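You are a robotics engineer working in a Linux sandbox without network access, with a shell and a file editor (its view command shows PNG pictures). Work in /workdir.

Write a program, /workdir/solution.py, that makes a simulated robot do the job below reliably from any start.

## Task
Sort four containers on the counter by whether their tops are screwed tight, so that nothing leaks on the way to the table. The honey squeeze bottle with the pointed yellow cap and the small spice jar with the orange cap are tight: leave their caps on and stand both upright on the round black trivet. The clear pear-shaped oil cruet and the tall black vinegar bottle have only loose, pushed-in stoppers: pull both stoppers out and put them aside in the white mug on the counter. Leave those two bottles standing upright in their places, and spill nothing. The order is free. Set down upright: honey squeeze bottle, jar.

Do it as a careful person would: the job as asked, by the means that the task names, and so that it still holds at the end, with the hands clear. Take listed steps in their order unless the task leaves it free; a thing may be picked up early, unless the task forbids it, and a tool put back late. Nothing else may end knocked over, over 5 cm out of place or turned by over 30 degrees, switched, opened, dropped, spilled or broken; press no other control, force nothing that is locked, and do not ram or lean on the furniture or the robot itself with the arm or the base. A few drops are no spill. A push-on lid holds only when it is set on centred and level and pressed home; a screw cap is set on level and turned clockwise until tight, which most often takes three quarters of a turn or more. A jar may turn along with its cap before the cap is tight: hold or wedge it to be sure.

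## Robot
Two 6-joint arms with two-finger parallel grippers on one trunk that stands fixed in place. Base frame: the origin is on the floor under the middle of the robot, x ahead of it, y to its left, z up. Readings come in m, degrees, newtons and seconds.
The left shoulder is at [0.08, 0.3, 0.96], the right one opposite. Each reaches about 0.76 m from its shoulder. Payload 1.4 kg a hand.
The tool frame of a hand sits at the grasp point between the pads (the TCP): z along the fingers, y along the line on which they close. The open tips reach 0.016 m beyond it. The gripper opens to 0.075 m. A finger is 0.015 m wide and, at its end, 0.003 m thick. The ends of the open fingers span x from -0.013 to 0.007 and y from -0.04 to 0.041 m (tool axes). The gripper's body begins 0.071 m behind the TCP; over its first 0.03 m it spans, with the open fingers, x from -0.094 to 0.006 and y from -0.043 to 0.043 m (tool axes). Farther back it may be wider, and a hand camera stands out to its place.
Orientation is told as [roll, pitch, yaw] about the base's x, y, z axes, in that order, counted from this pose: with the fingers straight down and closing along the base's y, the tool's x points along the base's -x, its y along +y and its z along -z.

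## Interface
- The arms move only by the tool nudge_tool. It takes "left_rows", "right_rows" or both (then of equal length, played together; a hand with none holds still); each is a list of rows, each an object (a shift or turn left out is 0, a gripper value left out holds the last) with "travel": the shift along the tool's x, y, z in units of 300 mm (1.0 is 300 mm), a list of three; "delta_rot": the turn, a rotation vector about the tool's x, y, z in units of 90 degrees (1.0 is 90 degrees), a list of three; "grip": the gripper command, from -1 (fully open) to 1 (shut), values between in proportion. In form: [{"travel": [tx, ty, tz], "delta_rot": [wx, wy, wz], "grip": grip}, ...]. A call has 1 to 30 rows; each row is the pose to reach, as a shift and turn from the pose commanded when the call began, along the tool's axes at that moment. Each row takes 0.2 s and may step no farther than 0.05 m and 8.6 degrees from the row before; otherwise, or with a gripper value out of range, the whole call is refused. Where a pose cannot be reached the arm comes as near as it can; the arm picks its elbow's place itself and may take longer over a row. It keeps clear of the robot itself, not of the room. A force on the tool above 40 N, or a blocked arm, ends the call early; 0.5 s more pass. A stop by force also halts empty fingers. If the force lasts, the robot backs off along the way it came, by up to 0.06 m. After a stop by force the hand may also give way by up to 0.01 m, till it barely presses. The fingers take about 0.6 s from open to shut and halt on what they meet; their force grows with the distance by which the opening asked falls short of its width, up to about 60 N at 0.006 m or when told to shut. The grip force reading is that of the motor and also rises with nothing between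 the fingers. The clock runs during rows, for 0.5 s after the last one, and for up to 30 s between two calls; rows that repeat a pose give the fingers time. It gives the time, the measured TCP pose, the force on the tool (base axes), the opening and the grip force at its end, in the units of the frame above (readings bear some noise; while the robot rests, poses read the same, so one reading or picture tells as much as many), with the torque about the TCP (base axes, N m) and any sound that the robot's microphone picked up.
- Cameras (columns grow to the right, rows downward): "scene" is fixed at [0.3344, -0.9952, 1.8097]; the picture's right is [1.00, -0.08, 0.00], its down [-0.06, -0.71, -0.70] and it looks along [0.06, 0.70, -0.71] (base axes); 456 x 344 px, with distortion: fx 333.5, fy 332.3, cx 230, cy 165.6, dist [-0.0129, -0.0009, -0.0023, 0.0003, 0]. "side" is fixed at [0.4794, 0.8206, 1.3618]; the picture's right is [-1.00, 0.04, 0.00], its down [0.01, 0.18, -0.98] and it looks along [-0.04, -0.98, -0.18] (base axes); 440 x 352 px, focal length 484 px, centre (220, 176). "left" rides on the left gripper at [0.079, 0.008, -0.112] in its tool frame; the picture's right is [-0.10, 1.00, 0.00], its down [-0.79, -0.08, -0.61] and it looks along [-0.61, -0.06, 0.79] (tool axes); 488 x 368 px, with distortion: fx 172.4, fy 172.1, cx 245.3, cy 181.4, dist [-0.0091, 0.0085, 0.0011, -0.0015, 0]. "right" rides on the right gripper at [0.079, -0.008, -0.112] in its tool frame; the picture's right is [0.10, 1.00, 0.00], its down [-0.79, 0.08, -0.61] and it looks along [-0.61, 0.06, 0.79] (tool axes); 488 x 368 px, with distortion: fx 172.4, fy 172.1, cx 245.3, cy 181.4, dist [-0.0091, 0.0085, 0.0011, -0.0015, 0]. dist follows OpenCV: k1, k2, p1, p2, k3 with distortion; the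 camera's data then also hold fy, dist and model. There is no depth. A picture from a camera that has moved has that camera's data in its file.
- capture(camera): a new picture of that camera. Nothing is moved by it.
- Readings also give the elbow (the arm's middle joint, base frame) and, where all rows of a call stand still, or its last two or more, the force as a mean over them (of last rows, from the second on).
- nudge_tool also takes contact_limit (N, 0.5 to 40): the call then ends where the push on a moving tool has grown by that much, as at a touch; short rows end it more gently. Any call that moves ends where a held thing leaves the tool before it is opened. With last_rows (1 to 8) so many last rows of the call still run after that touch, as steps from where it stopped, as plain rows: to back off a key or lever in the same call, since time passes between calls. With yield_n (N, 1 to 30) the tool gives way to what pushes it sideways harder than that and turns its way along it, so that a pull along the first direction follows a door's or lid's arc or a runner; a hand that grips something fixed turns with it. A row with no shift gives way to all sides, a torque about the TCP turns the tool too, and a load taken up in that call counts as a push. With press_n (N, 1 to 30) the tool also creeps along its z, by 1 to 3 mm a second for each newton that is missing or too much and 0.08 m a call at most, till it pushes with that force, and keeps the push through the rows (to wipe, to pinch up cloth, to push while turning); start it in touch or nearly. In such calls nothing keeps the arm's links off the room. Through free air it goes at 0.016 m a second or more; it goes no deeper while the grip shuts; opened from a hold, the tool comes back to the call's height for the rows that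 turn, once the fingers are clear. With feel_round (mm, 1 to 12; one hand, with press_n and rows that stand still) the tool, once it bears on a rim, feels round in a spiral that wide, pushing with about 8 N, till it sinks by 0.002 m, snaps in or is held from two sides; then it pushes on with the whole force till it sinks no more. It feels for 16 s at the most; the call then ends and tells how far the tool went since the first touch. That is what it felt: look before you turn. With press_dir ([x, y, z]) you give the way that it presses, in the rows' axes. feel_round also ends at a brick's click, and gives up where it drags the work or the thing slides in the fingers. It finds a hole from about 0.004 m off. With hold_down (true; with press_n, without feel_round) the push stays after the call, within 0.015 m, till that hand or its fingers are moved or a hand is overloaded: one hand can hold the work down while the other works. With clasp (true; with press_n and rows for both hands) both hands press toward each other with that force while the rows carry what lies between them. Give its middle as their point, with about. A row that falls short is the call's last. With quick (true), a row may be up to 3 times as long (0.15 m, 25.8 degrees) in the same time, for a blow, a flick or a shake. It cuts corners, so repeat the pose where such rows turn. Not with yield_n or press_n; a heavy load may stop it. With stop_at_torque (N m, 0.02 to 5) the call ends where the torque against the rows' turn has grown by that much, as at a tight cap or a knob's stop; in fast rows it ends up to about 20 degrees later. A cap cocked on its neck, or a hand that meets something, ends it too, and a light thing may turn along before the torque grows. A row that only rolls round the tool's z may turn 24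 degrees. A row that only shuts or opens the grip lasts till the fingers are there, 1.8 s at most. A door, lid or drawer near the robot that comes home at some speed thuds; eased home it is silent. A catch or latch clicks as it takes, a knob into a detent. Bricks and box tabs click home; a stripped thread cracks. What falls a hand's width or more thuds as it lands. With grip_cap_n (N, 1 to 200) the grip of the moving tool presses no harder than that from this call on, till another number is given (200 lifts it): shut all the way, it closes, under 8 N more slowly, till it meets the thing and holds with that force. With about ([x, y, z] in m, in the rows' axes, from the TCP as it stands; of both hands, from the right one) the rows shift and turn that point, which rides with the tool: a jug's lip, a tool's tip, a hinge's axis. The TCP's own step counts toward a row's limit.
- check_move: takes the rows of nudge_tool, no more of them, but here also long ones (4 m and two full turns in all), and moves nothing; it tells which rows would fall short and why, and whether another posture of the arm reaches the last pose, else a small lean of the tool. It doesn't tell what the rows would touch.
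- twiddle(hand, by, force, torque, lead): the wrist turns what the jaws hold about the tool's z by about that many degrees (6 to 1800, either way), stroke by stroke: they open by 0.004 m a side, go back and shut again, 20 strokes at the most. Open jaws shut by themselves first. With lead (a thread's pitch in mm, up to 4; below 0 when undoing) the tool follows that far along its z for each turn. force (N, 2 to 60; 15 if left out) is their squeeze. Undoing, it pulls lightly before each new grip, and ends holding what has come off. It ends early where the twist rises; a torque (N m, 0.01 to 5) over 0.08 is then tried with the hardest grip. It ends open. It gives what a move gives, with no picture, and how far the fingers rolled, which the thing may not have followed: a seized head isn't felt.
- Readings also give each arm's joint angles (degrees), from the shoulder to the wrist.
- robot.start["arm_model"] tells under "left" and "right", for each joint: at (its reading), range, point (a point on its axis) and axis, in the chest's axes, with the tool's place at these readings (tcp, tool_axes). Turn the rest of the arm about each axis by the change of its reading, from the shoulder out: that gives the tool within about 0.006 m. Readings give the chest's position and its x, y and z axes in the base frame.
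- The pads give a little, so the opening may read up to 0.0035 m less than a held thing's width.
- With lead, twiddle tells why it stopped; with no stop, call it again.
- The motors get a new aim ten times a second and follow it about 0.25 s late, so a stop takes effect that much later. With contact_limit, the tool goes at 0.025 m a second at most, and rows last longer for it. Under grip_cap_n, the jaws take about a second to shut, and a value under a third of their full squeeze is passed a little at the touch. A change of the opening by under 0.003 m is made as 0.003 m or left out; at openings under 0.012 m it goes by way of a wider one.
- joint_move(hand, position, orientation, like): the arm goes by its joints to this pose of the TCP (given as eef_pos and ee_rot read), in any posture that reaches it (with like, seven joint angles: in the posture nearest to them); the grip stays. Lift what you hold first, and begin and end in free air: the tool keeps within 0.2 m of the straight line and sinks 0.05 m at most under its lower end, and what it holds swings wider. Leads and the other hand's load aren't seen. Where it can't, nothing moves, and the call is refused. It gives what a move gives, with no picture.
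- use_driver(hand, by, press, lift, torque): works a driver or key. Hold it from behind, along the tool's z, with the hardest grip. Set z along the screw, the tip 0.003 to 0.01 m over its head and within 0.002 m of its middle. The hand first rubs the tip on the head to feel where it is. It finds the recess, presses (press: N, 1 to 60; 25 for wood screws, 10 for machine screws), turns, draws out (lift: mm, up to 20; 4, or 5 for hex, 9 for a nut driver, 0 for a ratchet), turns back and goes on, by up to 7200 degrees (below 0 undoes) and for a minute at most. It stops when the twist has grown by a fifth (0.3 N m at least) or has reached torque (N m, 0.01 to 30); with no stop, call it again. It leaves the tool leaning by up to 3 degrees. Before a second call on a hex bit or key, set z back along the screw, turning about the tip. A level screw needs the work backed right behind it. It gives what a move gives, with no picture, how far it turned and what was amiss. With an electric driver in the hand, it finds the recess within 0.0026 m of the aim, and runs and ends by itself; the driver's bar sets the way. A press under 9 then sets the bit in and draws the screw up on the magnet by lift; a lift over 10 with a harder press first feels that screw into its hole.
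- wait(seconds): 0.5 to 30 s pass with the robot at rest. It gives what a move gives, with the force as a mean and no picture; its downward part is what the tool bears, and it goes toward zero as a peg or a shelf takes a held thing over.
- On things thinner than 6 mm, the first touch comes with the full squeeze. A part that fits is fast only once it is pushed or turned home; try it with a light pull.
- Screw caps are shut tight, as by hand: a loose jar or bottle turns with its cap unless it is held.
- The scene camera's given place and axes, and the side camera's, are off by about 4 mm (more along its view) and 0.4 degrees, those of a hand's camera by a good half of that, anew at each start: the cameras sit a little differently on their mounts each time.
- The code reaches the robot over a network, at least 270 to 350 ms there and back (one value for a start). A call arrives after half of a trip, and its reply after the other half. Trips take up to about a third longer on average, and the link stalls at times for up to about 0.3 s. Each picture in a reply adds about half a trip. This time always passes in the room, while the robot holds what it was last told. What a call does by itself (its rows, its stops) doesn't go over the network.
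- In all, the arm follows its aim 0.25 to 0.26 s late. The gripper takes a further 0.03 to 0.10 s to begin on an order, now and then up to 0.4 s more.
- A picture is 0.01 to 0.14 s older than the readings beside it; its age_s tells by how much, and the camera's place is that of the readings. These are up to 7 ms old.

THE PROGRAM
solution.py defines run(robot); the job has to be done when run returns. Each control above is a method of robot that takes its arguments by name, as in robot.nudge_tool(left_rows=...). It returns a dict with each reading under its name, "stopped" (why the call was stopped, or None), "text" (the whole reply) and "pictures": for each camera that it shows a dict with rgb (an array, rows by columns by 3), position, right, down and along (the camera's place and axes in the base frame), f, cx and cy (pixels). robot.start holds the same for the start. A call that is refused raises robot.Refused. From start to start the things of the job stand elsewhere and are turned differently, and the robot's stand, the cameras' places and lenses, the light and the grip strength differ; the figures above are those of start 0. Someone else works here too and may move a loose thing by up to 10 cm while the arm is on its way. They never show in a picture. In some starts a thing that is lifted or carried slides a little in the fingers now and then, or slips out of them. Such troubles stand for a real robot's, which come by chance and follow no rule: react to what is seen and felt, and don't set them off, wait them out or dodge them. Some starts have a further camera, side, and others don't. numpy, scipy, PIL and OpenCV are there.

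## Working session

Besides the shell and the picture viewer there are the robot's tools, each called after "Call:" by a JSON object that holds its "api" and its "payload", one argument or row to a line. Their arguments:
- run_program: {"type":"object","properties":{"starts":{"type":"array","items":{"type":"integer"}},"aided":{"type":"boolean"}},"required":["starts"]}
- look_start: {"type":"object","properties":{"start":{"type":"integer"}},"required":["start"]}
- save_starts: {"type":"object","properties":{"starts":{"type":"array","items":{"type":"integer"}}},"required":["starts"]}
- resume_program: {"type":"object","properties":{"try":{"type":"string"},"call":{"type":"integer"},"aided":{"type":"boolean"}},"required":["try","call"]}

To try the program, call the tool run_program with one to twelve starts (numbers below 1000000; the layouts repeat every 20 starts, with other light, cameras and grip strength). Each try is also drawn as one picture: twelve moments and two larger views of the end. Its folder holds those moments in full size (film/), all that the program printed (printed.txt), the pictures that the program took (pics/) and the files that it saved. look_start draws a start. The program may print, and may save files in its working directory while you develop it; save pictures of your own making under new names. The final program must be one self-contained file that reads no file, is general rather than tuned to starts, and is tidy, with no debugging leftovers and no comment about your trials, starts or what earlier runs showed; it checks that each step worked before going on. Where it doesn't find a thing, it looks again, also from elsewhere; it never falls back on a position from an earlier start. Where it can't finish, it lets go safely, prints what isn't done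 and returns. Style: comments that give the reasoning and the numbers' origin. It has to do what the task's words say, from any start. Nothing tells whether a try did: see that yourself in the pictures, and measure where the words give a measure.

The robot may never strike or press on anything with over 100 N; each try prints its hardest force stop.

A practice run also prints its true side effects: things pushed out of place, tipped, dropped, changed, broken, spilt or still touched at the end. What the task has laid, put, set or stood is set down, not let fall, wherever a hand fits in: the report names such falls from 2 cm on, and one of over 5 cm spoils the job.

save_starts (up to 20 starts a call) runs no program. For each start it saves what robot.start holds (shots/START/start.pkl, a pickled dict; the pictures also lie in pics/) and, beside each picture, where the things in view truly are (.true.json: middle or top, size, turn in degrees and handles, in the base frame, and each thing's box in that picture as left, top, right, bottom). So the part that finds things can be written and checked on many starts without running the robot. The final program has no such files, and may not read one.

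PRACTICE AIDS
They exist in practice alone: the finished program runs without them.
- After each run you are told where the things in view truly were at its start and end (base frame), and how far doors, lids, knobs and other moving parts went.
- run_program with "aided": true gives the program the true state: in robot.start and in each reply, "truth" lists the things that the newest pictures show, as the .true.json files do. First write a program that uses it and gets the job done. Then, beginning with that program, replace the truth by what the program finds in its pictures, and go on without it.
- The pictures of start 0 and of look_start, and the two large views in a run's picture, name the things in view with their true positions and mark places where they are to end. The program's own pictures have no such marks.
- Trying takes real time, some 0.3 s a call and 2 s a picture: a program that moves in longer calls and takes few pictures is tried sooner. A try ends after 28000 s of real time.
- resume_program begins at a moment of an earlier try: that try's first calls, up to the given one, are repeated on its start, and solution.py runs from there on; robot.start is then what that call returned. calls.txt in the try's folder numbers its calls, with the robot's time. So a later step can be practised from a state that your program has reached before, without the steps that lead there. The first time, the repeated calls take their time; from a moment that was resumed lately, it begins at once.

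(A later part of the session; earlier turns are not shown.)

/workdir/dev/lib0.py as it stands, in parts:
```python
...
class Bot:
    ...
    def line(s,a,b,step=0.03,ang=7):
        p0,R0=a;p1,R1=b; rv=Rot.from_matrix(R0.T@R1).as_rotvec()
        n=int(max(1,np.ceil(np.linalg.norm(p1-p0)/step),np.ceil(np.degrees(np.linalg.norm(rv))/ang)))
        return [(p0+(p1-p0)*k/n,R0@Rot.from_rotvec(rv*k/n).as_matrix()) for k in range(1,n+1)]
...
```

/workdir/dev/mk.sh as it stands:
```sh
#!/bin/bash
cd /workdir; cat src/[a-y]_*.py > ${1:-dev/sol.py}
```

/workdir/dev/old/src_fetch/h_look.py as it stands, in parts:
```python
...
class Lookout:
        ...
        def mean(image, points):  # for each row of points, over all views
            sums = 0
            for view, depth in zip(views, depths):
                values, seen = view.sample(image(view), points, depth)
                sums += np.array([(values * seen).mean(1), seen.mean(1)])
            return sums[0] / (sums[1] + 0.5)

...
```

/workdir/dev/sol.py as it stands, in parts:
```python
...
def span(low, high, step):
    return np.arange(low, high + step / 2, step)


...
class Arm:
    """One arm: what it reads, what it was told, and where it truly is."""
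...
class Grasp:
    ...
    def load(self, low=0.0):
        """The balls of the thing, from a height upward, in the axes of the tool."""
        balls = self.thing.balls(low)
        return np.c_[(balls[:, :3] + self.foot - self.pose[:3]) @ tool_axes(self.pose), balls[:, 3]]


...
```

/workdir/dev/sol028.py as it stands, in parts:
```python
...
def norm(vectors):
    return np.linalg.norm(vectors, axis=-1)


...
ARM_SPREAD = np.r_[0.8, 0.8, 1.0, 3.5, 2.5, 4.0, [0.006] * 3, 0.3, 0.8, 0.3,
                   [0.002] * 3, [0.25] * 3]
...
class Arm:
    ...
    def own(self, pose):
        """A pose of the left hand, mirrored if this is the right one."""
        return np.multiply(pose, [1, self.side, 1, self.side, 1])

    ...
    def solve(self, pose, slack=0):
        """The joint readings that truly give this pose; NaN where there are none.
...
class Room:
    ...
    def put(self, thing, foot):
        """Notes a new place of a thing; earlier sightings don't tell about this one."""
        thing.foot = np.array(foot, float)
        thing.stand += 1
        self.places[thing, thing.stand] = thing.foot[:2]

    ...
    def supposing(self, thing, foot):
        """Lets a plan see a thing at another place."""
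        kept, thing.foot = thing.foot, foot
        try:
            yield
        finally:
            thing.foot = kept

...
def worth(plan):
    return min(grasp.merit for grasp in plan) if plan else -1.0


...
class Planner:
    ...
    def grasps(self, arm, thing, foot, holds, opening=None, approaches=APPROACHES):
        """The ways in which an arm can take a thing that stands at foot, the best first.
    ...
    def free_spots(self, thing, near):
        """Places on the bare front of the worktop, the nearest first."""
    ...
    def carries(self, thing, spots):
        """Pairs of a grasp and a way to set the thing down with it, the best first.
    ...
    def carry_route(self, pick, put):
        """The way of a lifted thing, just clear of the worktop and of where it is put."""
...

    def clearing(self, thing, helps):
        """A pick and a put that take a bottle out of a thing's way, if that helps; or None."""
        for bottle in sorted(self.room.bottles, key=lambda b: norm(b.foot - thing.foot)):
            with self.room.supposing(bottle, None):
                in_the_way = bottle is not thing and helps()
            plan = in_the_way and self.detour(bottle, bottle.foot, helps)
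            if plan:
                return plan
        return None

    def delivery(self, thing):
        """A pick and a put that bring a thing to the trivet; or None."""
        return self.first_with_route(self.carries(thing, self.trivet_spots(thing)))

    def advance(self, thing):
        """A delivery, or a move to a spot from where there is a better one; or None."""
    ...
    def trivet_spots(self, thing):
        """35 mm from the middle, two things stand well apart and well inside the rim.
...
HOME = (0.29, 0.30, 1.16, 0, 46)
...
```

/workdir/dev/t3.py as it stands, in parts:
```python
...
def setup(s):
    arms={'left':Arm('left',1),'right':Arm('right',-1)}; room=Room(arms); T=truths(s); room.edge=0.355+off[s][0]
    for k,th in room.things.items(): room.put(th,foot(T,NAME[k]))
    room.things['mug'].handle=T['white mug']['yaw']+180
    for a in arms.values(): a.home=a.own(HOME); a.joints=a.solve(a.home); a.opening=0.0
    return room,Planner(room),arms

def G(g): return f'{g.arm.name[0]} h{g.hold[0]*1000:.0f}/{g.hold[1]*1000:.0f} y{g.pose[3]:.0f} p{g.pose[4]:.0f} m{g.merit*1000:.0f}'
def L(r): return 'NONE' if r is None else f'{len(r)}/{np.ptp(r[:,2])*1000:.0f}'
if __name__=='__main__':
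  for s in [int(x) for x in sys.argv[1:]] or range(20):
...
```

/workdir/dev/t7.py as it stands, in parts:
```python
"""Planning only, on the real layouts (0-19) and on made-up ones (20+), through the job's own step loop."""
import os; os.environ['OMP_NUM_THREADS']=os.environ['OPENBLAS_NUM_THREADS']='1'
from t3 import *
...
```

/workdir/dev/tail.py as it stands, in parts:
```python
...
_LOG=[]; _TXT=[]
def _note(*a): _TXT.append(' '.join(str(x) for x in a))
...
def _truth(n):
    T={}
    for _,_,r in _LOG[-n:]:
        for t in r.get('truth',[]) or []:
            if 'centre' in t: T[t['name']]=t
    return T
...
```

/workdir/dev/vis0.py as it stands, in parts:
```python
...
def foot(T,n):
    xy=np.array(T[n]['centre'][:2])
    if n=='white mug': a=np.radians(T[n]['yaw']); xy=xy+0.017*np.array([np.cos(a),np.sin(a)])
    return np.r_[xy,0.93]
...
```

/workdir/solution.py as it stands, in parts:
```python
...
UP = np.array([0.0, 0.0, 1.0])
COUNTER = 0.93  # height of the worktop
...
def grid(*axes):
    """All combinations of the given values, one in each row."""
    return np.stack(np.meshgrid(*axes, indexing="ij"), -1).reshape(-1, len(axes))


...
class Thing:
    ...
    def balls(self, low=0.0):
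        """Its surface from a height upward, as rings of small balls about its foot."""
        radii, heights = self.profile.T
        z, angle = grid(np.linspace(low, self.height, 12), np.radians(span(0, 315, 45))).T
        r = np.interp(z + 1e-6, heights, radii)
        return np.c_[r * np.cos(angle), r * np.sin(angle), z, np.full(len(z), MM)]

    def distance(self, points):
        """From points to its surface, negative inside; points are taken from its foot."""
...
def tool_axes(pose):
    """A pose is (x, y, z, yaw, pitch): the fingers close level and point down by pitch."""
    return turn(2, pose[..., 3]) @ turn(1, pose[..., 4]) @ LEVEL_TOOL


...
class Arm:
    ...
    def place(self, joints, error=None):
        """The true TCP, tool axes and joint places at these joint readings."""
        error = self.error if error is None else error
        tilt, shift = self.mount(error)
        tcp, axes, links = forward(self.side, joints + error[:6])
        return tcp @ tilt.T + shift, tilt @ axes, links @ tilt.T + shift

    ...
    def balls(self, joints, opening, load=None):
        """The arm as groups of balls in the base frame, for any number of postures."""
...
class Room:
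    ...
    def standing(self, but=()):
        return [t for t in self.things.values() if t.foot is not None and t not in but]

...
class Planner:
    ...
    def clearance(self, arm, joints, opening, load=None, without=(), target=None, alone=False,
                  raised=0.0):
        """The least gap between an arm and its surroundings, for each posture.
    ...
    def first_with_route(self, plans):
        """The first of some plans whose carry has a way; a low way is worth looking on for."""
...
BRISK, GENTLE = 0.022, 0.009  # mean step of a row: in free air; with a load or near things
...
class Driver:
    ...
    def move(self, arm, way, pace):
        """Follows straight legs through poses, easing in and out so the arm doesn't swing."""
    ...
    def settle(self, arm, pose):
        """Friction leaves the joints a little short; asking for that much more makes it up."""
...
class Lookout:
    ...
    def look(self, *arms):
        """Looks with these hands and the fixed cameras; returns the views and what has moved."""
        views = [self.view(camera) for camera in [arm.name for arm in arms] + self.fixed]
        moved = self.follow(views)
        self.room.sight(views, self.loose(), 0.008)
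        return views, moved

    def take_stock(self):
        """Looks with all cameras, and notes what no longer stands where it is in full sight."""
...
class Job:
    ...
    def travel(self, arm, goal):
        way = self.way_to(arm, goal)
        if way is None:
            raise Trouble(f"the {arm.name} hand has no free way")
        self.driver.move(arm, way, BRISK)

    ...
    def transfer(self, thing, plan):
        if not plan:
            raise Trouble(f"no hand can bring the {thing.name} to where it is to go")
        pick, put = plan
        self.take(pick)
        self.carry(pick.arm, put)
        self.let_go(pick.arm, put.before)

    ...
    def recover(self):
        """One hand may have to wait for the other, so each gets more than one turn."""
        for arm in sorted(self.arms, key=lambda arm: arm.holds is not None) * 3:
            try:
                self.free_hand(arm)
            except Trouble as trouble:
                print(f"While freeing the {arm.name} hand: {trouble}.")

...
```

```bash
cd /workdir; cat dev/t1.py | head -40; dev/mk.sh; cat > dev/t12.py <<'EOF'
"""Layout 17's jar, with random arm errors."""
import os; os.environ['OMP_NUM_THREADS']=os.environ['OPENBLAS_NUM_THREADS']='1'
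from t3 import *
def build(seed,s=17):
    room,pl,arms=setup(s); rng=np.random.default_rng(seed)
    for a in arms.values():
        a.error[:]=rng.normal(size=18)*ARM_SPREAD*(seed>0); a.joints=a.solve(a.own(HOME))
    for b in room.bottles: b.stopper=None
    room.put(room.things['honey'],[0.657,-0.332,0.948])
    return room,pl,arms
def one(seed):
    room,pl,arms=build(seed); jar=room.things['jar']; t0=time.time(); out=f'{seed} '
    for a in arms.values():
        g=pl.grasps(a,jar,jar.foot,jar.holds); out+=f'| {len(g)} '+(G(g[0]) if g else '')
        with room.supposing(room.things['vinegar'],None): g=pl.grasps(a,jar,jar.foot,jar.holds)
        out+=f' (no vin: {len(g)} '+(G(g[0]) if g else '')+')'
    p=pl.advance(jar); out+=' => '+(G(p[0])+' > '+str(p[1].foot.round(2)) if p else 'NONE')
    if worth(p)<0:
        c=pl.clearing(jar,lambda: worth(pl.advance(jar))>worth(p)+0.012); out+=' clearing '+(c[0].thing.name if c else 'NONE')
    return out+f' {time.time()-t0:.0f}s'
if __name__=='__main__':
    from multiprocessing import Pool
    for o in Pool(2).imap(one,range(16)): print(o,flush=True)
EOF
python dev/t12.py
```

```text
import sys,time,pickle; sys.path.insert(0,'dev')
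import sol; from sol import *
from vis0 import truths,foot
from PIL import Image
np.set_printoptions(precision=3,suppress=True,linewidth=170)
NAME=dict(mug='white mug',jar='turmeric jar',honey='honey bottle',vinegar='balsamic vinegar bottle',trivet='trivet',cruet='olive oil cruet')
def views(f):
    arms={'left':Arm('left',1),'right':Arm('right',-1)}; V=[]
    for r in pickle.load(open(f,'rb')):
        if 'time' in r:
            for a in arms.values(): a.read(r)
        for c,p in r.get('pictures',{}).items(): V.append(View(c,p,arms))
    return arms,V
if __name__=='__main__':
    arms,V=views('runs/008_start0/log.pkl'); arms,V2=views('runs/011_start3/log.pkl'); out=[]
    for v in [V[i] for i in (1,5,7,8)]+[V2[i] for i in (0,3,7,13,16)]:
        v.hide_arms(); im=(255*(v.rgb/255.)**.6).astype(np.uint8); m=(v.arm_depth<5).astype(np.uint8)
        im[cv2.dilate(m,np.ones((3,3)))!=m]=(0,255,0); z=np.zeros((368,488,3),np.uint8); z[:im.shape[0],:im.shape[1]]=im[::-1,::-1] if v.arm else im; out.append(z)
    Image.fromarray(np.vstack([np.hstack(out[i:i+3]) for i in (0,3,6)])).save('dev/z.png')
0 | 3 l h97/-7 y-14 p5 m-6 (no vin: 8 l h97/-1 y-22 p5 m-4)| 0  (no vin: 0 ) => NONE clearing NONE 44s
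1 | 0  (no vin: 0 )| 0  (no vin: 0 ) => NONE clearing NONE 0s
2 | 0  (no vin: 0 )| 0  (no vin: 0 ) => NONE clearing NONE 0s
3 | 0  (no vin: 0 )| 6 r h90/-7 y25 p10 m-4 (no vin: 6 r h90/-7 y25 p10 m-4) => r h97/-1 y25 p5 m-4 > [ 0.66 -0.26  0.95] clearing NONE 54s
4 | 3 l h97/-7 y-14 p5 m-7 (no vin: 11 l h90/-7 y-22 p10 m-1)| 0  (no vin: 0 ) => NONE clearing NONE 52s
5 | 5 l h97/-1 y-14 p5 m-3 (no vin: 13 l h90/-7 y-22 p10 m-1)| 0  (no vin: 0 ) => NONE clearing NONE 50s
6 | 1 l h97/-7 y-14 p5 m-9 (no vin: 3 l h97/-7 y-22 p5 m-7)| 0  (no vin: 0 ) => NONE clearing NONE 37s
7 | 0  (no vin: 0 )| 0  (no vin: 0 ) => NONE clearing NONE 0s
8 | 0  (no vin: 0 )| 0  (no vin: 0 ) => NONE clearing NONE 0s
9 | 3 l h97/-1 y-14 p5 m-4 (no vin: 9 l h97/-1 y-22 p5 m-1)| 0  (no vin: 0 ) => NONE clearing NONE 49s
10 | 1 l h97/-7 y-14 p5 m-8 (no vin: 6 l h97/-1 y-22 p5 m-4)| 0  (no vin: 0 ) => NONE clearing NONE 43s
11 | 4 l h97/-1 y-14 p5 m-5 (no vin: 12 l h90/-7 y-22 p10 m-1)| 0  (no vin: 0 ) => NONE clearing NONE 43s
12 | 15 l h90/-1 y-7 p10 m4 (no vin: 37 l h90/6 y-22 p10 m8)| 0  (no vin: 0 ) => NONE clearing NONE 54s
13 | 21 l h90/-1 y-7 p10 m6 (no vin: 48 l h90/6 y-22 p10 m10)| 0  (no vin: 0 ) => NONE clearing NONE 52s
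14 | 0  (no vin: 0 )| 6 r h90/-7 y25 p10 m-5 (no vin: 6 r h90/-7 y25 p10 m-5) => r h97/-1 y25 p5 m-5 > [ 0.66 -0.26  0.95] clearing NONE 53s
15 | 0  (no vin: 0 )| 0  (no vin: 0 ) => NONE clearing NONE 0s
```

```bash
cd /workdir; cat > dev/t13.py <<'EOF'
from t12 import *
room,pl,arms=build(int(sys.argv[1])); jar=room.things['jar']
for k,t in room.things.items(): print(k,t.foot,t.handle)
print(room.edge)
spots=pl.free_spots(jar,0.7*jar.foot+0.3*room.trivet.foot); print(len(spots))
for spot in np.vstack([spots[:24:3], spots[24::8][:6]]):
    c=pl.carries(jar,[(spot,0)]); r=c and pl.carry_route(*c[0])
    with room.supposing(jar,spot):
        cs=pl.carries(jar,pl.trivet_spots(jar)); d=pl.delivery(jar)
    print(spot,len(c),c and (G(c[0][0]),G(c[0][1]),L(r)),'|',len(cs),cs and (G(cs[0][0]),G(cs[0][1])),d and (G(d[0]),G(d[1])),flush=True)
EOF
python dev/t13.py 13; ls runs/*/ways.pkl runs/*/log.pkl | wc -l; cat dev/rp.py
```

```text
mug [ 0.621 -0.125  0.93 ] 161.0
jar [0.757 0.02  0.93 ] None
honey [ 0.657 -0.332  0.948] None
vinegar [0.583 0.16  0.93 ] None
trivet [ 0.664 -0.3    0.93 ] None
cruet [0.636 0.28  0.93 ] None
0.505
80
[ 0.735 -0.075  0.93 ] 1 ('l h97/-1 y-14 p5 m2', 'l h97/-1 y-29 p5 m-13', 'NONE') | 0 [] None
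[ 0.735 -0.05   0.93 ] 6 ('l h90/-1 y-7 p10 m6', 'l h90/-1 y-27 p10 m5', 'NONE') | 15 ('r h97/6 y5 p10 m-0', 'r h97/6 y-49 p10 m-4') ('r h97/6 y5 p10 m-0', 'r h97/6 y-49 p10 m-4')
[ 0.735 -0.125  0.93 ] 0 [] | 8 ('r h97/6 y30 p15 m-2', 'r h97/6 y-50 p15 m0') ('r h97/6 y30 p15 m-2', 'r h97/6 y-50 p15 m0')
[ 0.71  -0.125  0.93 ] 0 [] | 12 ('r h97/-1 y15 p22 m-6', 'r h97/-1 y-42 p22 m-7') ('r h97/-1 y15 p22 m-6', 'r h97/-1 y-42 p22 m-7')
[ 0.66 -0.05  0.93] 8 ('l h97/6 y-7 p5 m4', 'l h97/6 y-45 p5 m1', '2/0') | 11 ('r h97/-1 y53 p22 m-6', 'r h97/-1 y-42 p22 m-7') ('r h97/-1 y53 p22 m-6', 'r h97/-1 y-42 p22 m-7')
[ 0.71 -0.15  0.93] 0 [] | 13 ('r h97/-1 y5 p22 m-7', 'r h97/-1 y-42 p22 m-7') ('r h97/-1 y5 p22 m-7', 'r h97/-1 y-42 p22 m-7')
[0.685 0.    0.93 ] 8 ('l h90/-1 y-7 p10 m6', 'l h90/-1 y-18 p10 m11', '2/0') | 12 ('r h58/6 y11 p22 m13', 'r h58/6 y-50 p22 m2') ('r h58/6 y11 p22 m13', 'r h58/6 y-50 p22 m2')
[0.66 0.   0.93] 8 ('l h90/-1 y-7 p10 m6', 'l h90/-1 y-27 p10 m11', '2/0') | 10 ('r h58/6 y4 p22 m18', 'r h58/6 y-50 p22 m2') ('r h58/6 y4 p22 m18', 'r h58/6 y-50 p22 m2')
[0.685 0.025 0.93 ] 8 ('l h90/-1 y-7 p10 m6', 'l h90/-1 y-9 p10 m11', '2/0') | 12 ('r h97/6 y20 p10 m16', 'r h97/6 y-50 p10 m1') ('r h97/6 y20 p10 m16', 'r h97/6 y-50 p10 m1')
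[0.61 0.   0.93] 8 ('l h97/6 y-7 p5 m4', 'l h97/6 y-14 p5 m16', '2/0') | 3 ('r h58/6 y14 p22 m19', 'r h58/6 y-50 p22 m2') ('r h58/6 y14 p22 m19', 'r h58/6 y-50 p22 m2')
[0.685 0.075 0.93 ] 8 ('l h90/-1 y-7 p10 m6', 'l h90/-1 y18 p10 m10', '2/0') | 17 ('r h97/6 y31 p10 m10', 'r h97/6 y-50 p10 m1') ('r h97/6 y31 p10 m10', 'r h97/6 y-50 p10 m1')
[0.635 0.075 0.93 ] 8 ('l h90/-1 y-7 p10 m6', 'l h90/-1 y24 p10 m10', '2/0') | 11 ('r h58/6 y41 p22 m19', 'r h58/6 y-50 p22 m2') ('r h58/6 y41 p22 m19', 'r h58/6 y-50 p22 m2')
[0.735 0.125 0.93 ] 8 ('l h97/6 y-7 p5 m4', 'l h97/6 y23 p5 m5', '3/0') | 0 [] None
[0.56  0.075 0.93 ] 8 ('l h97/6 y-7 p5 m4', 'l h97/6 y-2 p5 m15', '2/0') | 3 ('r h58/6 y44 p22 m20', 'r h58/6 y-50 p22 m2') ('r h58/6 y44 p22 m20', 'r h58/6 y-50 p22 m2')
91
"""Replays a logged try offline with the module that made it (or one that makes the same calls)."""
import sys,pickle,importlib; sys.path.insert(0,'dev')
import numpy as np
np.set_printoptions(precision=3,suppress=True,linewidth=190)
NAME=dict(mug='white mug',jar='turmeric jar',honey='honey bottle',vinegar='balsamic vinegar bottle',trivet='trivet',cruet='olive oil cruet')
class End(Exception): pass
class Replay:
    class Refused(Exception): pass
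    def __init__(s,f): s.L=pickle.load(open(f,'rb')); s.start=s.L[0][2]; s.i=0
    def __getattr__(s,k):
        def g(**kw):
            s.i+=1
            if s.i>=len(s.L) or s.L[s.i][0]!=k: raise End(s.i)
            return s.L[s.i][2]
        return g
    def truth(s,name,n=4):
        for _,_,r in s.L[s.i:max(s.i-n,0):-1]:
            for t in r.get('truth') or []:
                if t['name']==name and 'centre' in t: return t
```

```bash
cd /workdir; cat > dev/t14.py <<'EOF'
from t12 import *
room,pl,arms=setup(17); jar=room.things['jar']; honey=room.things['honey']
for b in room.bottles: b.stopper=None
print(honey.foot)
for spot,price in pl.trivet_spots(honey):
    c=pl.carries(honey,[(spot,0)])
    with room.supposing(honey,spot), room.supposing(jar,np.array([0.66,0,0.93])):
        d=pl.carries(jar,pl.trivet_spots(jar))
    print(spot,round(price*1000,1),c and (G(c[0][0]),G(c[0][1])),'|',d and (G(d[0][1]),d[0][1].foot),flush=True)
EOF
python dev/t14.py; cat > dev/t15.py <<'EOF'
import glob,pickle,sys; sys.path.insert(0,'dev')
from sol import *
np.set_printoptions(precision=1,suppress=True,linewidth=190)
out=[]
for f in sorted(glob.glob('runs/*/ways.pkl')):
    W=pickle.load(open(f,'rb')); w=W[-1]; line=[]
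    for n,s in (('left',1),('right',-1)):
        a=Arm(n,s); a.error[:]=w['arms'][n][0]; d=span(0.68,0.8,0.001); b=-22*s
        P=np.c_[0.08+d*np.cos(np.radians(b)),0.3*s+d*np.sin(np.radians(b)),np.full(len(d),1.027),np.full(len(d),b),np.full(len(d),5)]
        line.append(d[~np.isnan(a.solve(P)).any(-1)].max()*1000)
    print(f,np.round(line)); out+=line
print(np.mean(out),np.std(out))
EOF
python dev/t15.py
```

```text
[ 0.738 -0.075  0.93 ]
[ 0.634 -0.318  0.948] 3.3 ('r h126/6 y-12 p0 m4', 'r h126/6 y-2 p0 m17') | []
[ 0.647 -0.33   0.948] 2.7 ('r h126/6 y-12 p0 m4', 'r h126/6 y-3 p0 m17') | ('r h58/-1 y-42 p22 m-3', array([ 0.681, -0.27 ,  0.948]))
[ 0.664 -0.335  0.948] 2.0 ('r h126/6 y-12 p0 m4', 'r h126/6 y-3 p0 m17') | ('r h58/6 y-50 p22 m8', array([ 0.647, -0.27 ,  0.948]))
[ 0.681 -0.33   0.948] 1.3 ('r h126/6 y-12 p0 m4', 'r h126/6 y-3 p0 m17') | ('r h58/6 y-50 p22 m16', array([ 0.647, -0.27 ,  0.948]))
[ 0.694 -0.318  0.948] 0.7 ('r h126/6 y-12 p0 m4', 'r h126/6 y-2 p0 m17') | ('r h58/6 y-13 p22 m19', array([ 0.634, -0.282,  0.948]))
[ 0.699 -0.3    0.948] 0.0 ('r h126/6 y-12 p0 m4', 'r h126/6 y0 p0 m17') | ('r h58/6 y0 p22 m20', array([ 0.629, -0.3  ,  0.948]))
[ 0.694 -0.282  0.948] 0.7 ('r h126/6 y-12 p0 m4', 'r h126/6 y2 p0 m17') | ('r h58/6 y13 p22 m19', array([ 0.634, -0.318,  0.948]))
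[ 0.681 -0.27   0.948] 1.3 ('r h126/6 y-12 p0 m4', 'r h126/6 y3 p0 m17') | ('r h58/6 y50 p22 m18', array([ 0.647, -0.33 ,  0.948]))
[ 0.664 -0.265  0.948] 2.0 ('r h126/6 y-12 p0 m4', 'r h126/6 y3 p0 m17') | ('r h97/6 y57 p10 m12', array([ 0.647, -0.33 ,  0.948]))
[ 0.647 -0.27   0.948] 2.7 ('r h126/6 y-12 p0 m4', 'r h126/6 y3 p0 m17') | ('r h90/6 y50 p10 m-2', array([ 0.681, -0.33 ,  0.948]))
[ 0.634 -0.282  0.948] 3.3 ('r h126/6 y-12 p0 m4', 'r h126/6 y2 p0 m17') | []
[ 0.629 -0.3    0.948] 4.0 ('r h126/6 y-12 p0 m4', 'r h126/6 y0 p0 m17') | []
runs/026_start146/ways.pkl [734. 722.]
runs/027_start10/ways.pkl [724. 747.]
runs/027_start16/ways.pkl [734. 732.]
runs/027_start4/ways.pkl [734. 745.]
runs/027_start7/ways.pkl [735. 731.]
733.8000000000001 7.3999999999999995
```

```bash
cd /workdir; cat > dev/t16.py <<'EOF'
from t3 import *
for s in range(20):
    room,pl,arms=setup(s)
    print(s,' '.join(f"{k[:3]} {norm(t.foot[:2]-[.08,.3])*1000:.0f}/{norm(t.foot[:2]-[.08,-.3])*1000:.0f}" for k,t in room.things.items()),round(room.edge,3))
EOF
python dev/t16.py
```

```text
0 mug 739/343 jar 719/461 hon 841/491 vin 673/493 tri 963/488 cru 525/642 0.355
1 mug 468/556 jar 654/719 hon 688/632 vin 497/708 tri 724/495 cru 440/822 0.455
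2 mug 472/612 jar 623/787 hon 656/753 vin 584/812 tri 642/592 cru 539/893 0.455
3 mug 615/341 jar 669/513 hon 753/497 vin 507/562 tri 863/430 cru 488/752 0.355
4 mug 589/351 jar 633/563 hon 764/474 vin 505/450 tri 924/469 cru 368/579 0.355
5 mug 527/466 jar 545/615 hon 662/579 vin 382/582 tri 734/410 cru 500/764 0.355
6 mug 650/442 jar 734/599 hon 790/557 vin 493/502 tri 856/448 cru 446/581 0.405
7 mug 611/403 jar 650/665 hon 664/535 vin 540/628 tri 821/459 cru 451/717 0.405
8 mug 558/582 jar 705/516 hon 772/621 vin 621/664 tri 830/497 cru 578/780 0.455
9 mug 524/624 jar 671/743 hon 680/691 vin 552/757 tri 688/464 cru 553/846 0.455
10 mug 708/419 jar 835/586 hon 817/512 vin 630/534 tri 899/467 cru 462/595 0.405
11 mug 631/509 jar 752/717 hon 809/701 vin 632/689 tri 850/572 cru 546/851 0.505
12 mug 654/428 jar 707/527 hon 771/530 vin 550/608 tri 884/474 cru 547/774 0.405
13 mug 447/679 jar 575/771 hon 574/659 vin 587/838 tri 730/489 cru 426/790 0.455
14 mug 506/510 jar 623/626 hon 806/543 vin 495/618 tri 710/403 cru 504/826 0.405
15 mug 516/513 jar 741/636 hon 683/546 vin 626/647 tri 866/516 cru 564/695 0.455
16 mug 665/472 jar 629/572 hon 734/581 vin 497/578 tri 849/491 cru 511/798 0.455
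17 mug 688/569 jar 733/749 hon 757/695 vin 522/682 tri 837/584 cru 556/803 0.505
18 mug 496/569 jar 562/688 hon 639/647 vin 515/715 tri 762/481 cru 501/836 0.455
19 mug 567/411 jar 687/510 hon 807/571 vin 616/591 tri 944/523 cru 554/740 0.405
```

```bash
cd /workdir; cat src/h_look.py; sed -n 64,80p src/g_drive.py; cat dev/dev.sh dev/mk.sh
```

```text
# --------------------------------------------------------------------------- looking

REACHED_X, REACHED_Y = span(0.36, 0.86, 0.004), span(-0.75, 0.55, 0.004)  # by some arm
FAR_MOVE = 0.12  # someone may move a thing by 0.1 m


class Lookout:
    """Takes pictures, and keeps the room up to date with them."""

    def __init__(self, robot, room):
        self.robot, self.room = robot, room
        self.fixed = [camera for camera in robot.start["pictures"] if camera not in room.arms]
        self.stock = {}  # the fixed cameras' views at the last stock-taking
        self.alarms = Counter()  # how often each thing has seemed to move

    def view(self, camera, picture=None):
        picture = picture or self.robot.capture(camera=camera)["pictures"][camera]
        view = View(camera, picture, self.room.arms)
        self.room.add(view)
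        return view

    def loose(self):
        """The things that stand free of both hands."""
        return self.room.standing(but=[arm.holds for arm in self.room.arms.values()])

    def find(self, views, things):
        """Looks for things all over the worktop; one that doesn't show stays unknown."""
        room = self.room
        for view in views:
            room.aim(view)
        for thing in things:
            # Until three things have been sighted, the cameras disagree by a centimetre.
            rough = len(room.standing()) < 3
            feet, match, _ = room.search(thing, views, REACHED_X, REACHED_Y, 2 if rough else 1)
            if match.max() > FAINT:
                likely = match > 0.7 * match.max()
                feet, match = feet[likely], match[likely]
                if thing is room.trivet:
                    match *= self.slatted(views, feet)
                room.put(thing, feet[match.argmax()])
                thing.seen, thing.former = True, ()
                if rough and len(room.standing()) == 3:
                    room.sight(views, room.standing(), 0.018)
        room.sight(views, self.loose(), 0.008)

    def slatted(self, views, feet):
        """How much these places look like a grate with bare worktop all around it.

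        By outline and colour alone, a black scale or a burner would pass for the trivet.
        """
        trivet = self.room.trivet
        ring = turn(2, span(0, 340, 20))[..., 0]
        on = np.vstack([0.03 * ring, 0.06 * ring]) + trivet.height * UP
        beside = (trivet.radius + 0.025) * ring
        sums = np.zeros((2, 2, len(feet)))
        for view in views:
            depth, grey = view.depth_with(self.room.standing(but=[trivet])), view.colour[..., 0]
            contrast = np.sqrt(abs(cv2.blur(grey ** 2, (7, 7)) - cv2.blur(grey, (7, 7)) ** 2))
            slats = np.minimum(contrast / 0.15, 1)  # their shadows give a contrast of about 0.15
            for total, image, points in zip(sums, (slats, view.like("worktop")), (on, beside)):
                values, seen = view.sample(image, feet[:, None] + points, depth)
                total += (values * seen).mean(1), seen.mean(1)
        return (sums[:, 0] / (sums[:, 1] + 0.3)).prod(0)

    def find_edge(self, views):
        """Just under the worktop, the cupboards' wood shows up to its front edge."""
        xs = span(0.25, 0.60, 0.003)
        points = grid(xs, span(-0.5, 0.5, 0.01), [COUNTER - 0.03]).reshape(len(xs), -1, 3)
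        wood, sight = np.zeros((2, len(xs)))
        for view in views:
            if view.arm:
                likeness, seen = view.sample(view.like("wood"), points, view.arm_depth)
                wood += ((likeness > 0.2) & seen).sum(1)
                sight += seen.sum(1)
        edge = xs[np.argmax(np.cumsum((wood - 0.3 * sight) / (sight + 20)))]
        self.room.edge = min([edge] + [t.foot[0] - t.radius for t in self.room.standing()])

    def find_handle(self, views):
        """The direction in which a thin white bow stands out from the mug."""
        mug = self.room.mug
        if mug.foot is None:
            return
        angles = span(0, 355, 5)
        bow = HANDLE[1:-1]
        outward = (bow - [0.04, 0, 0.052]) / norm(bow - [0.04, 0, 0.052])[:, None]
        white = np.zeros(len(angles))
        for view in views:
            depth = view.depth_with(self.room.standing(but=[mug]))
            (inside, _), (on, seen), (outside, _) = (
                view.sample(view.like("white"),
                            mug.foot + (bow + off * outward) @ transposed(turn(2, angles)), depth)
                for off in (-0.011, 0, 0.011))
            white += (np.maximum(on - np.maximum(inside, outside), 0) * seen).sum(1)
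        mug.handle = angles[np.argmax(np.roll(white, 1) + 2 * white + np.roll(white, -1))]

    def showing(self, thing, views, foot):
        """The best match of a thing right around a foot, and how much is in sight there."""
        near = span(-0.006, 0.006, 0.0015)
        _, match, sight = self.room.search(thing, views, foot[0] + near, foot[1] + near, 1)
        return match.max(), sight[match.argmax()]

    def change(self, thing, views, best):
        """How far the fixed cameras bear out a move, by comparing with their earlier views.

        Returns by how much the match has shifted from the old place to the new one, and in
        how many views' worth the two are in sight.
        """
        feet, shift, sight = np.array([thing.foot, best]), 0, 0
        for view in views:
            if view.camera in self.stock:
                earlier = self.stock[view.camera]
                earlier.eye, earlier.axes = view.eye, view.axes
                depth = view.depth_with(self.room.standing(but=[thing]))
                arms = cv2.erode(np.minimum(view.arm_depth, earlier.arm_depth), np.ones((11, 11)))
                depth[arms < 5] = 0  # an arm beside or behind a thing changes its look, too
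                now, seen = view.match(thing.parts, feet, depth)
                shift += (now - earlier.match(thing.parts, feet, depth)[0]) @ [-1, 1]
                sight += seen.sum()
        return shift / (sight + 0.1), sight

    def follow(self, views):
        """Notes which things seem to stand elsewhere than they did, and returns them."""
        room, moved = self.room, []
        for thing in self.loose():
            around = span(-FAR_MOVE, FAR_MOVE, 0.004)
            feet, match, _ = room.search(thing, views, thing.foot[0] + around,
                                         thing.foot[1] + around, 1)
            possible = (norm(feet - thing.foot) < FAR_MOVE) & (feet[:, 0] > room.edge + 0.015)
            best = feet[np.argmax(match * possible)]
            if norm(best - thing.foot) < 0.012:
                continue
            here, there = (self.showing(thing, views, foot)[0] for foot in (thing.foot, best))
            shift, sight = self.change(thing, views, best)
            # A move shifts the match by 0.2 or more, the arms' shadows by less than 0.08. Each
            # alarm raises the bar, or a false one would stop the same step again and again.
            borne_out = shift > 0.08 if sight > 0.5 else there > SHOWS + 0.05
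            if borne_out and there > max(here + 0.06 + 0.03 * self.alarms[thing], FAINT):
                self.alarms[thing] += 1
                if not thing.away:  # it belongs where someone else has put it
                    thing.place = None
                thing.seen, thing.former = False, (*thing.former, thing.foot)
                room.put(thing, best)
                moved.append(thing)
        return moved

    def look(self, *arms):
        """Looks with these hands and the fixed cameras; returns the views and what has moved."""
        views = [self.view(camera) for camera in [arm.name for arm in arms] + self.fixed]
        moved = self.follow(views)
        self.room.sight(views, self.loose(), 0.008)
        return views, moved

    def take_stock(self):
        """Looks with all cameras, and notes what no longer stands where it is in full sight."""
        views, _ = self.look(*self.room.arms.values())
        self.stock = {view.camera: view for view in views if not view.arm}
        for thing in self.loose():
            match, sight = self.showing(thing, views, thing.foot)
            if sight > 1 and match < GONE:
                thing.seen = False

    def locate(self, view, thing, foot, parts=None):
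        """Where a hand's own picture puts a thing that is expected at foot; or None.

        What is left of the arm's error cancels between this picture and the next short move.
        """
        result = self.room.measure(view, thing, foot, 0.008, parts)
        if not result or result[3] < FAINT:
            return None
        # The distance is told by the thing's size in the picture, which is good to about 4 %.
        ray = foot + result[2] * UP - view.eye
        noise = result[1] + np.eye(3) * MM ** 2 + np.outer(ray, ray) * 0.04 ** 2
        doubt = np.diag([0.004, 0.004, 0.002]) ** 2
        return foot + doubt @ np.linalg.solve(doubt + noise, result[0] - foot)


                raise Trouble(f"the {arm.name} arm can't reach a pose on its way")
            steps = np.diff(joints, axis=0, prepend=[arm.joints])
            steps[-2:] = steps[-3]  # the last way of each joint counts while it comes to rest
            self.play({arm: arm.braced(joints, arm.weight) + FRICTION * np.tanh(steps / 0.05)})
            if norm(arm.pose()[:2] - last[:2]) > 0.018:  # friction alone leaves under 8 mm
                raise Trouble(f"the {arm.name} hand is held back on its way")

    def settle(self, arm, pose):
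        """Friction leaves the joints a little short; asking for that much more makes it up."""
        wanted = arm.solve(pose, slack=5)
        for _ in range(5):
            miss = arm.pose() - pose
            if norm(miss[:3]) < 0.0025 and norm(miss[3:]) < 1.5:
                return
            if norm(miss[:3]) > 0.03 or np.isnan(wanted).any():
                raise Trouble(f"the {arm.name} hand stays {norm(miss[:3]) / MM:.0f} mm off its aim")
            self.play({arm: [arm.told + wanted - arm.joints] * 2})
#!/bin/bash
cd /workdir; dev/mk.sh; cat dev/sol.py dev/tail.py > solution.py; python -c "import solution"
#!/bin/bash
cd /workdir; cat src/[a-y]_*.py > ${1:-dev/sol.py}
```

```bash
cd /workdir; cat > dev/e10.py <<'EOF'


# ---- experiment: how far the camera hangs under the hand; how shallow a grip holds the jar
def _work(s):
    s.lookout.take_stock(); P,room,D=s.planner,s.room,s.driver
    for arm in s.arms:
        c=grid(room.edge+span(0.17,0.24,0.01),span(-0.3,0.3,0.02),[COUNTER+0.125],[0],[0])
        c[:,3]=np.degrees(np.arctan2(c[:,1]-0.3*arm.side,c[:,0]-0.06))
        sides=[t.foot[1] for t in room.standing()]
        cam=c[:,:3]+tool_axes(c)@np.array([0.086,0,-0.124])
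        c=c[(cam[:,1]>min(sides))&(cam[:,1]<max(sides))&(cam[:,0]>room.edge+0.035)]
        c=c[P.clearance(arm,arm.solve(c),0.0)>0.015]
        if not len(c): _note('no spot',arm.name); continue
        b=np.concatenate(arm.balls(arm.solve(c),0.0),-2)
        g=np.min([(t.distance(b[...,:3]-t.foot+0.04*-UP)-b[...,3]).min(-1) for t in room.standing()],0)
        pose=c[g.argmax()]; _note('spot',arm.name,pose,g.max())
        if g.max()<0.012: continue
        s.travel(arm,pose); D.settle(arm,pose); s.lookout.look(arm)
        for z in span(0.070,0.115,0.003)[::-1]:
            p=pose.copy(); p[2]=COUNTER+z; D.move(arm,[p,p],GENTLE)
            tcp,ax,_=arm.place(arm.joints); cz=(tcp+ax@[0.086,0,-0.124])[2]-COUNTER
            _note('TOUCH',arm.name,f'{z*1000:.0f} tcp {(tcp[2]-COUNTER)*1000:.1f} cam {cz*1000:.1f} pitch {arm.pose()[4]:.1f}',_LOG[-1][2][arm.name+'_contact_force'])
            if tcp[2]-COUNTER-z>0.012 or cz-(z-0.086)>0.012: break
        D.move(arm,[p,pose],GENTLE); s.travel(arm,arm.own(HOME))
    jar=room.things['jar']
    for h,d in ((0.097,-0.010),(0.097,-0.014),(0.100,-0.014),(0.097,-0.018)):
        jar.holds=np.array([[h,d,p,0] for p in (5,10,15)])
        spots=P.free_spots(jar,jar.foot); spots=spots[norm(spots-jar.foot)>0.05]
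        plan=P.first_with_route(P.carries(jar,[(x,0) for x in spots[:6]]))
        try:
            s.transfer(jar,plan); s.lookout.take_stock(); t=_truth(4).get('turmeric jar')
            _note('TIP',h,d,'ok',plan[1].foot,t and (t['centre'],t['tilt']))
        except Trouble as t:
            _note('TIP',h,d,t); s.recover(); s.lookout.take_stock()
Job.work=_work
EOF
dev/dev.sh; cat dev/e10.py >> solution.py; python -c "import solution"
```

```text
(no output)
```

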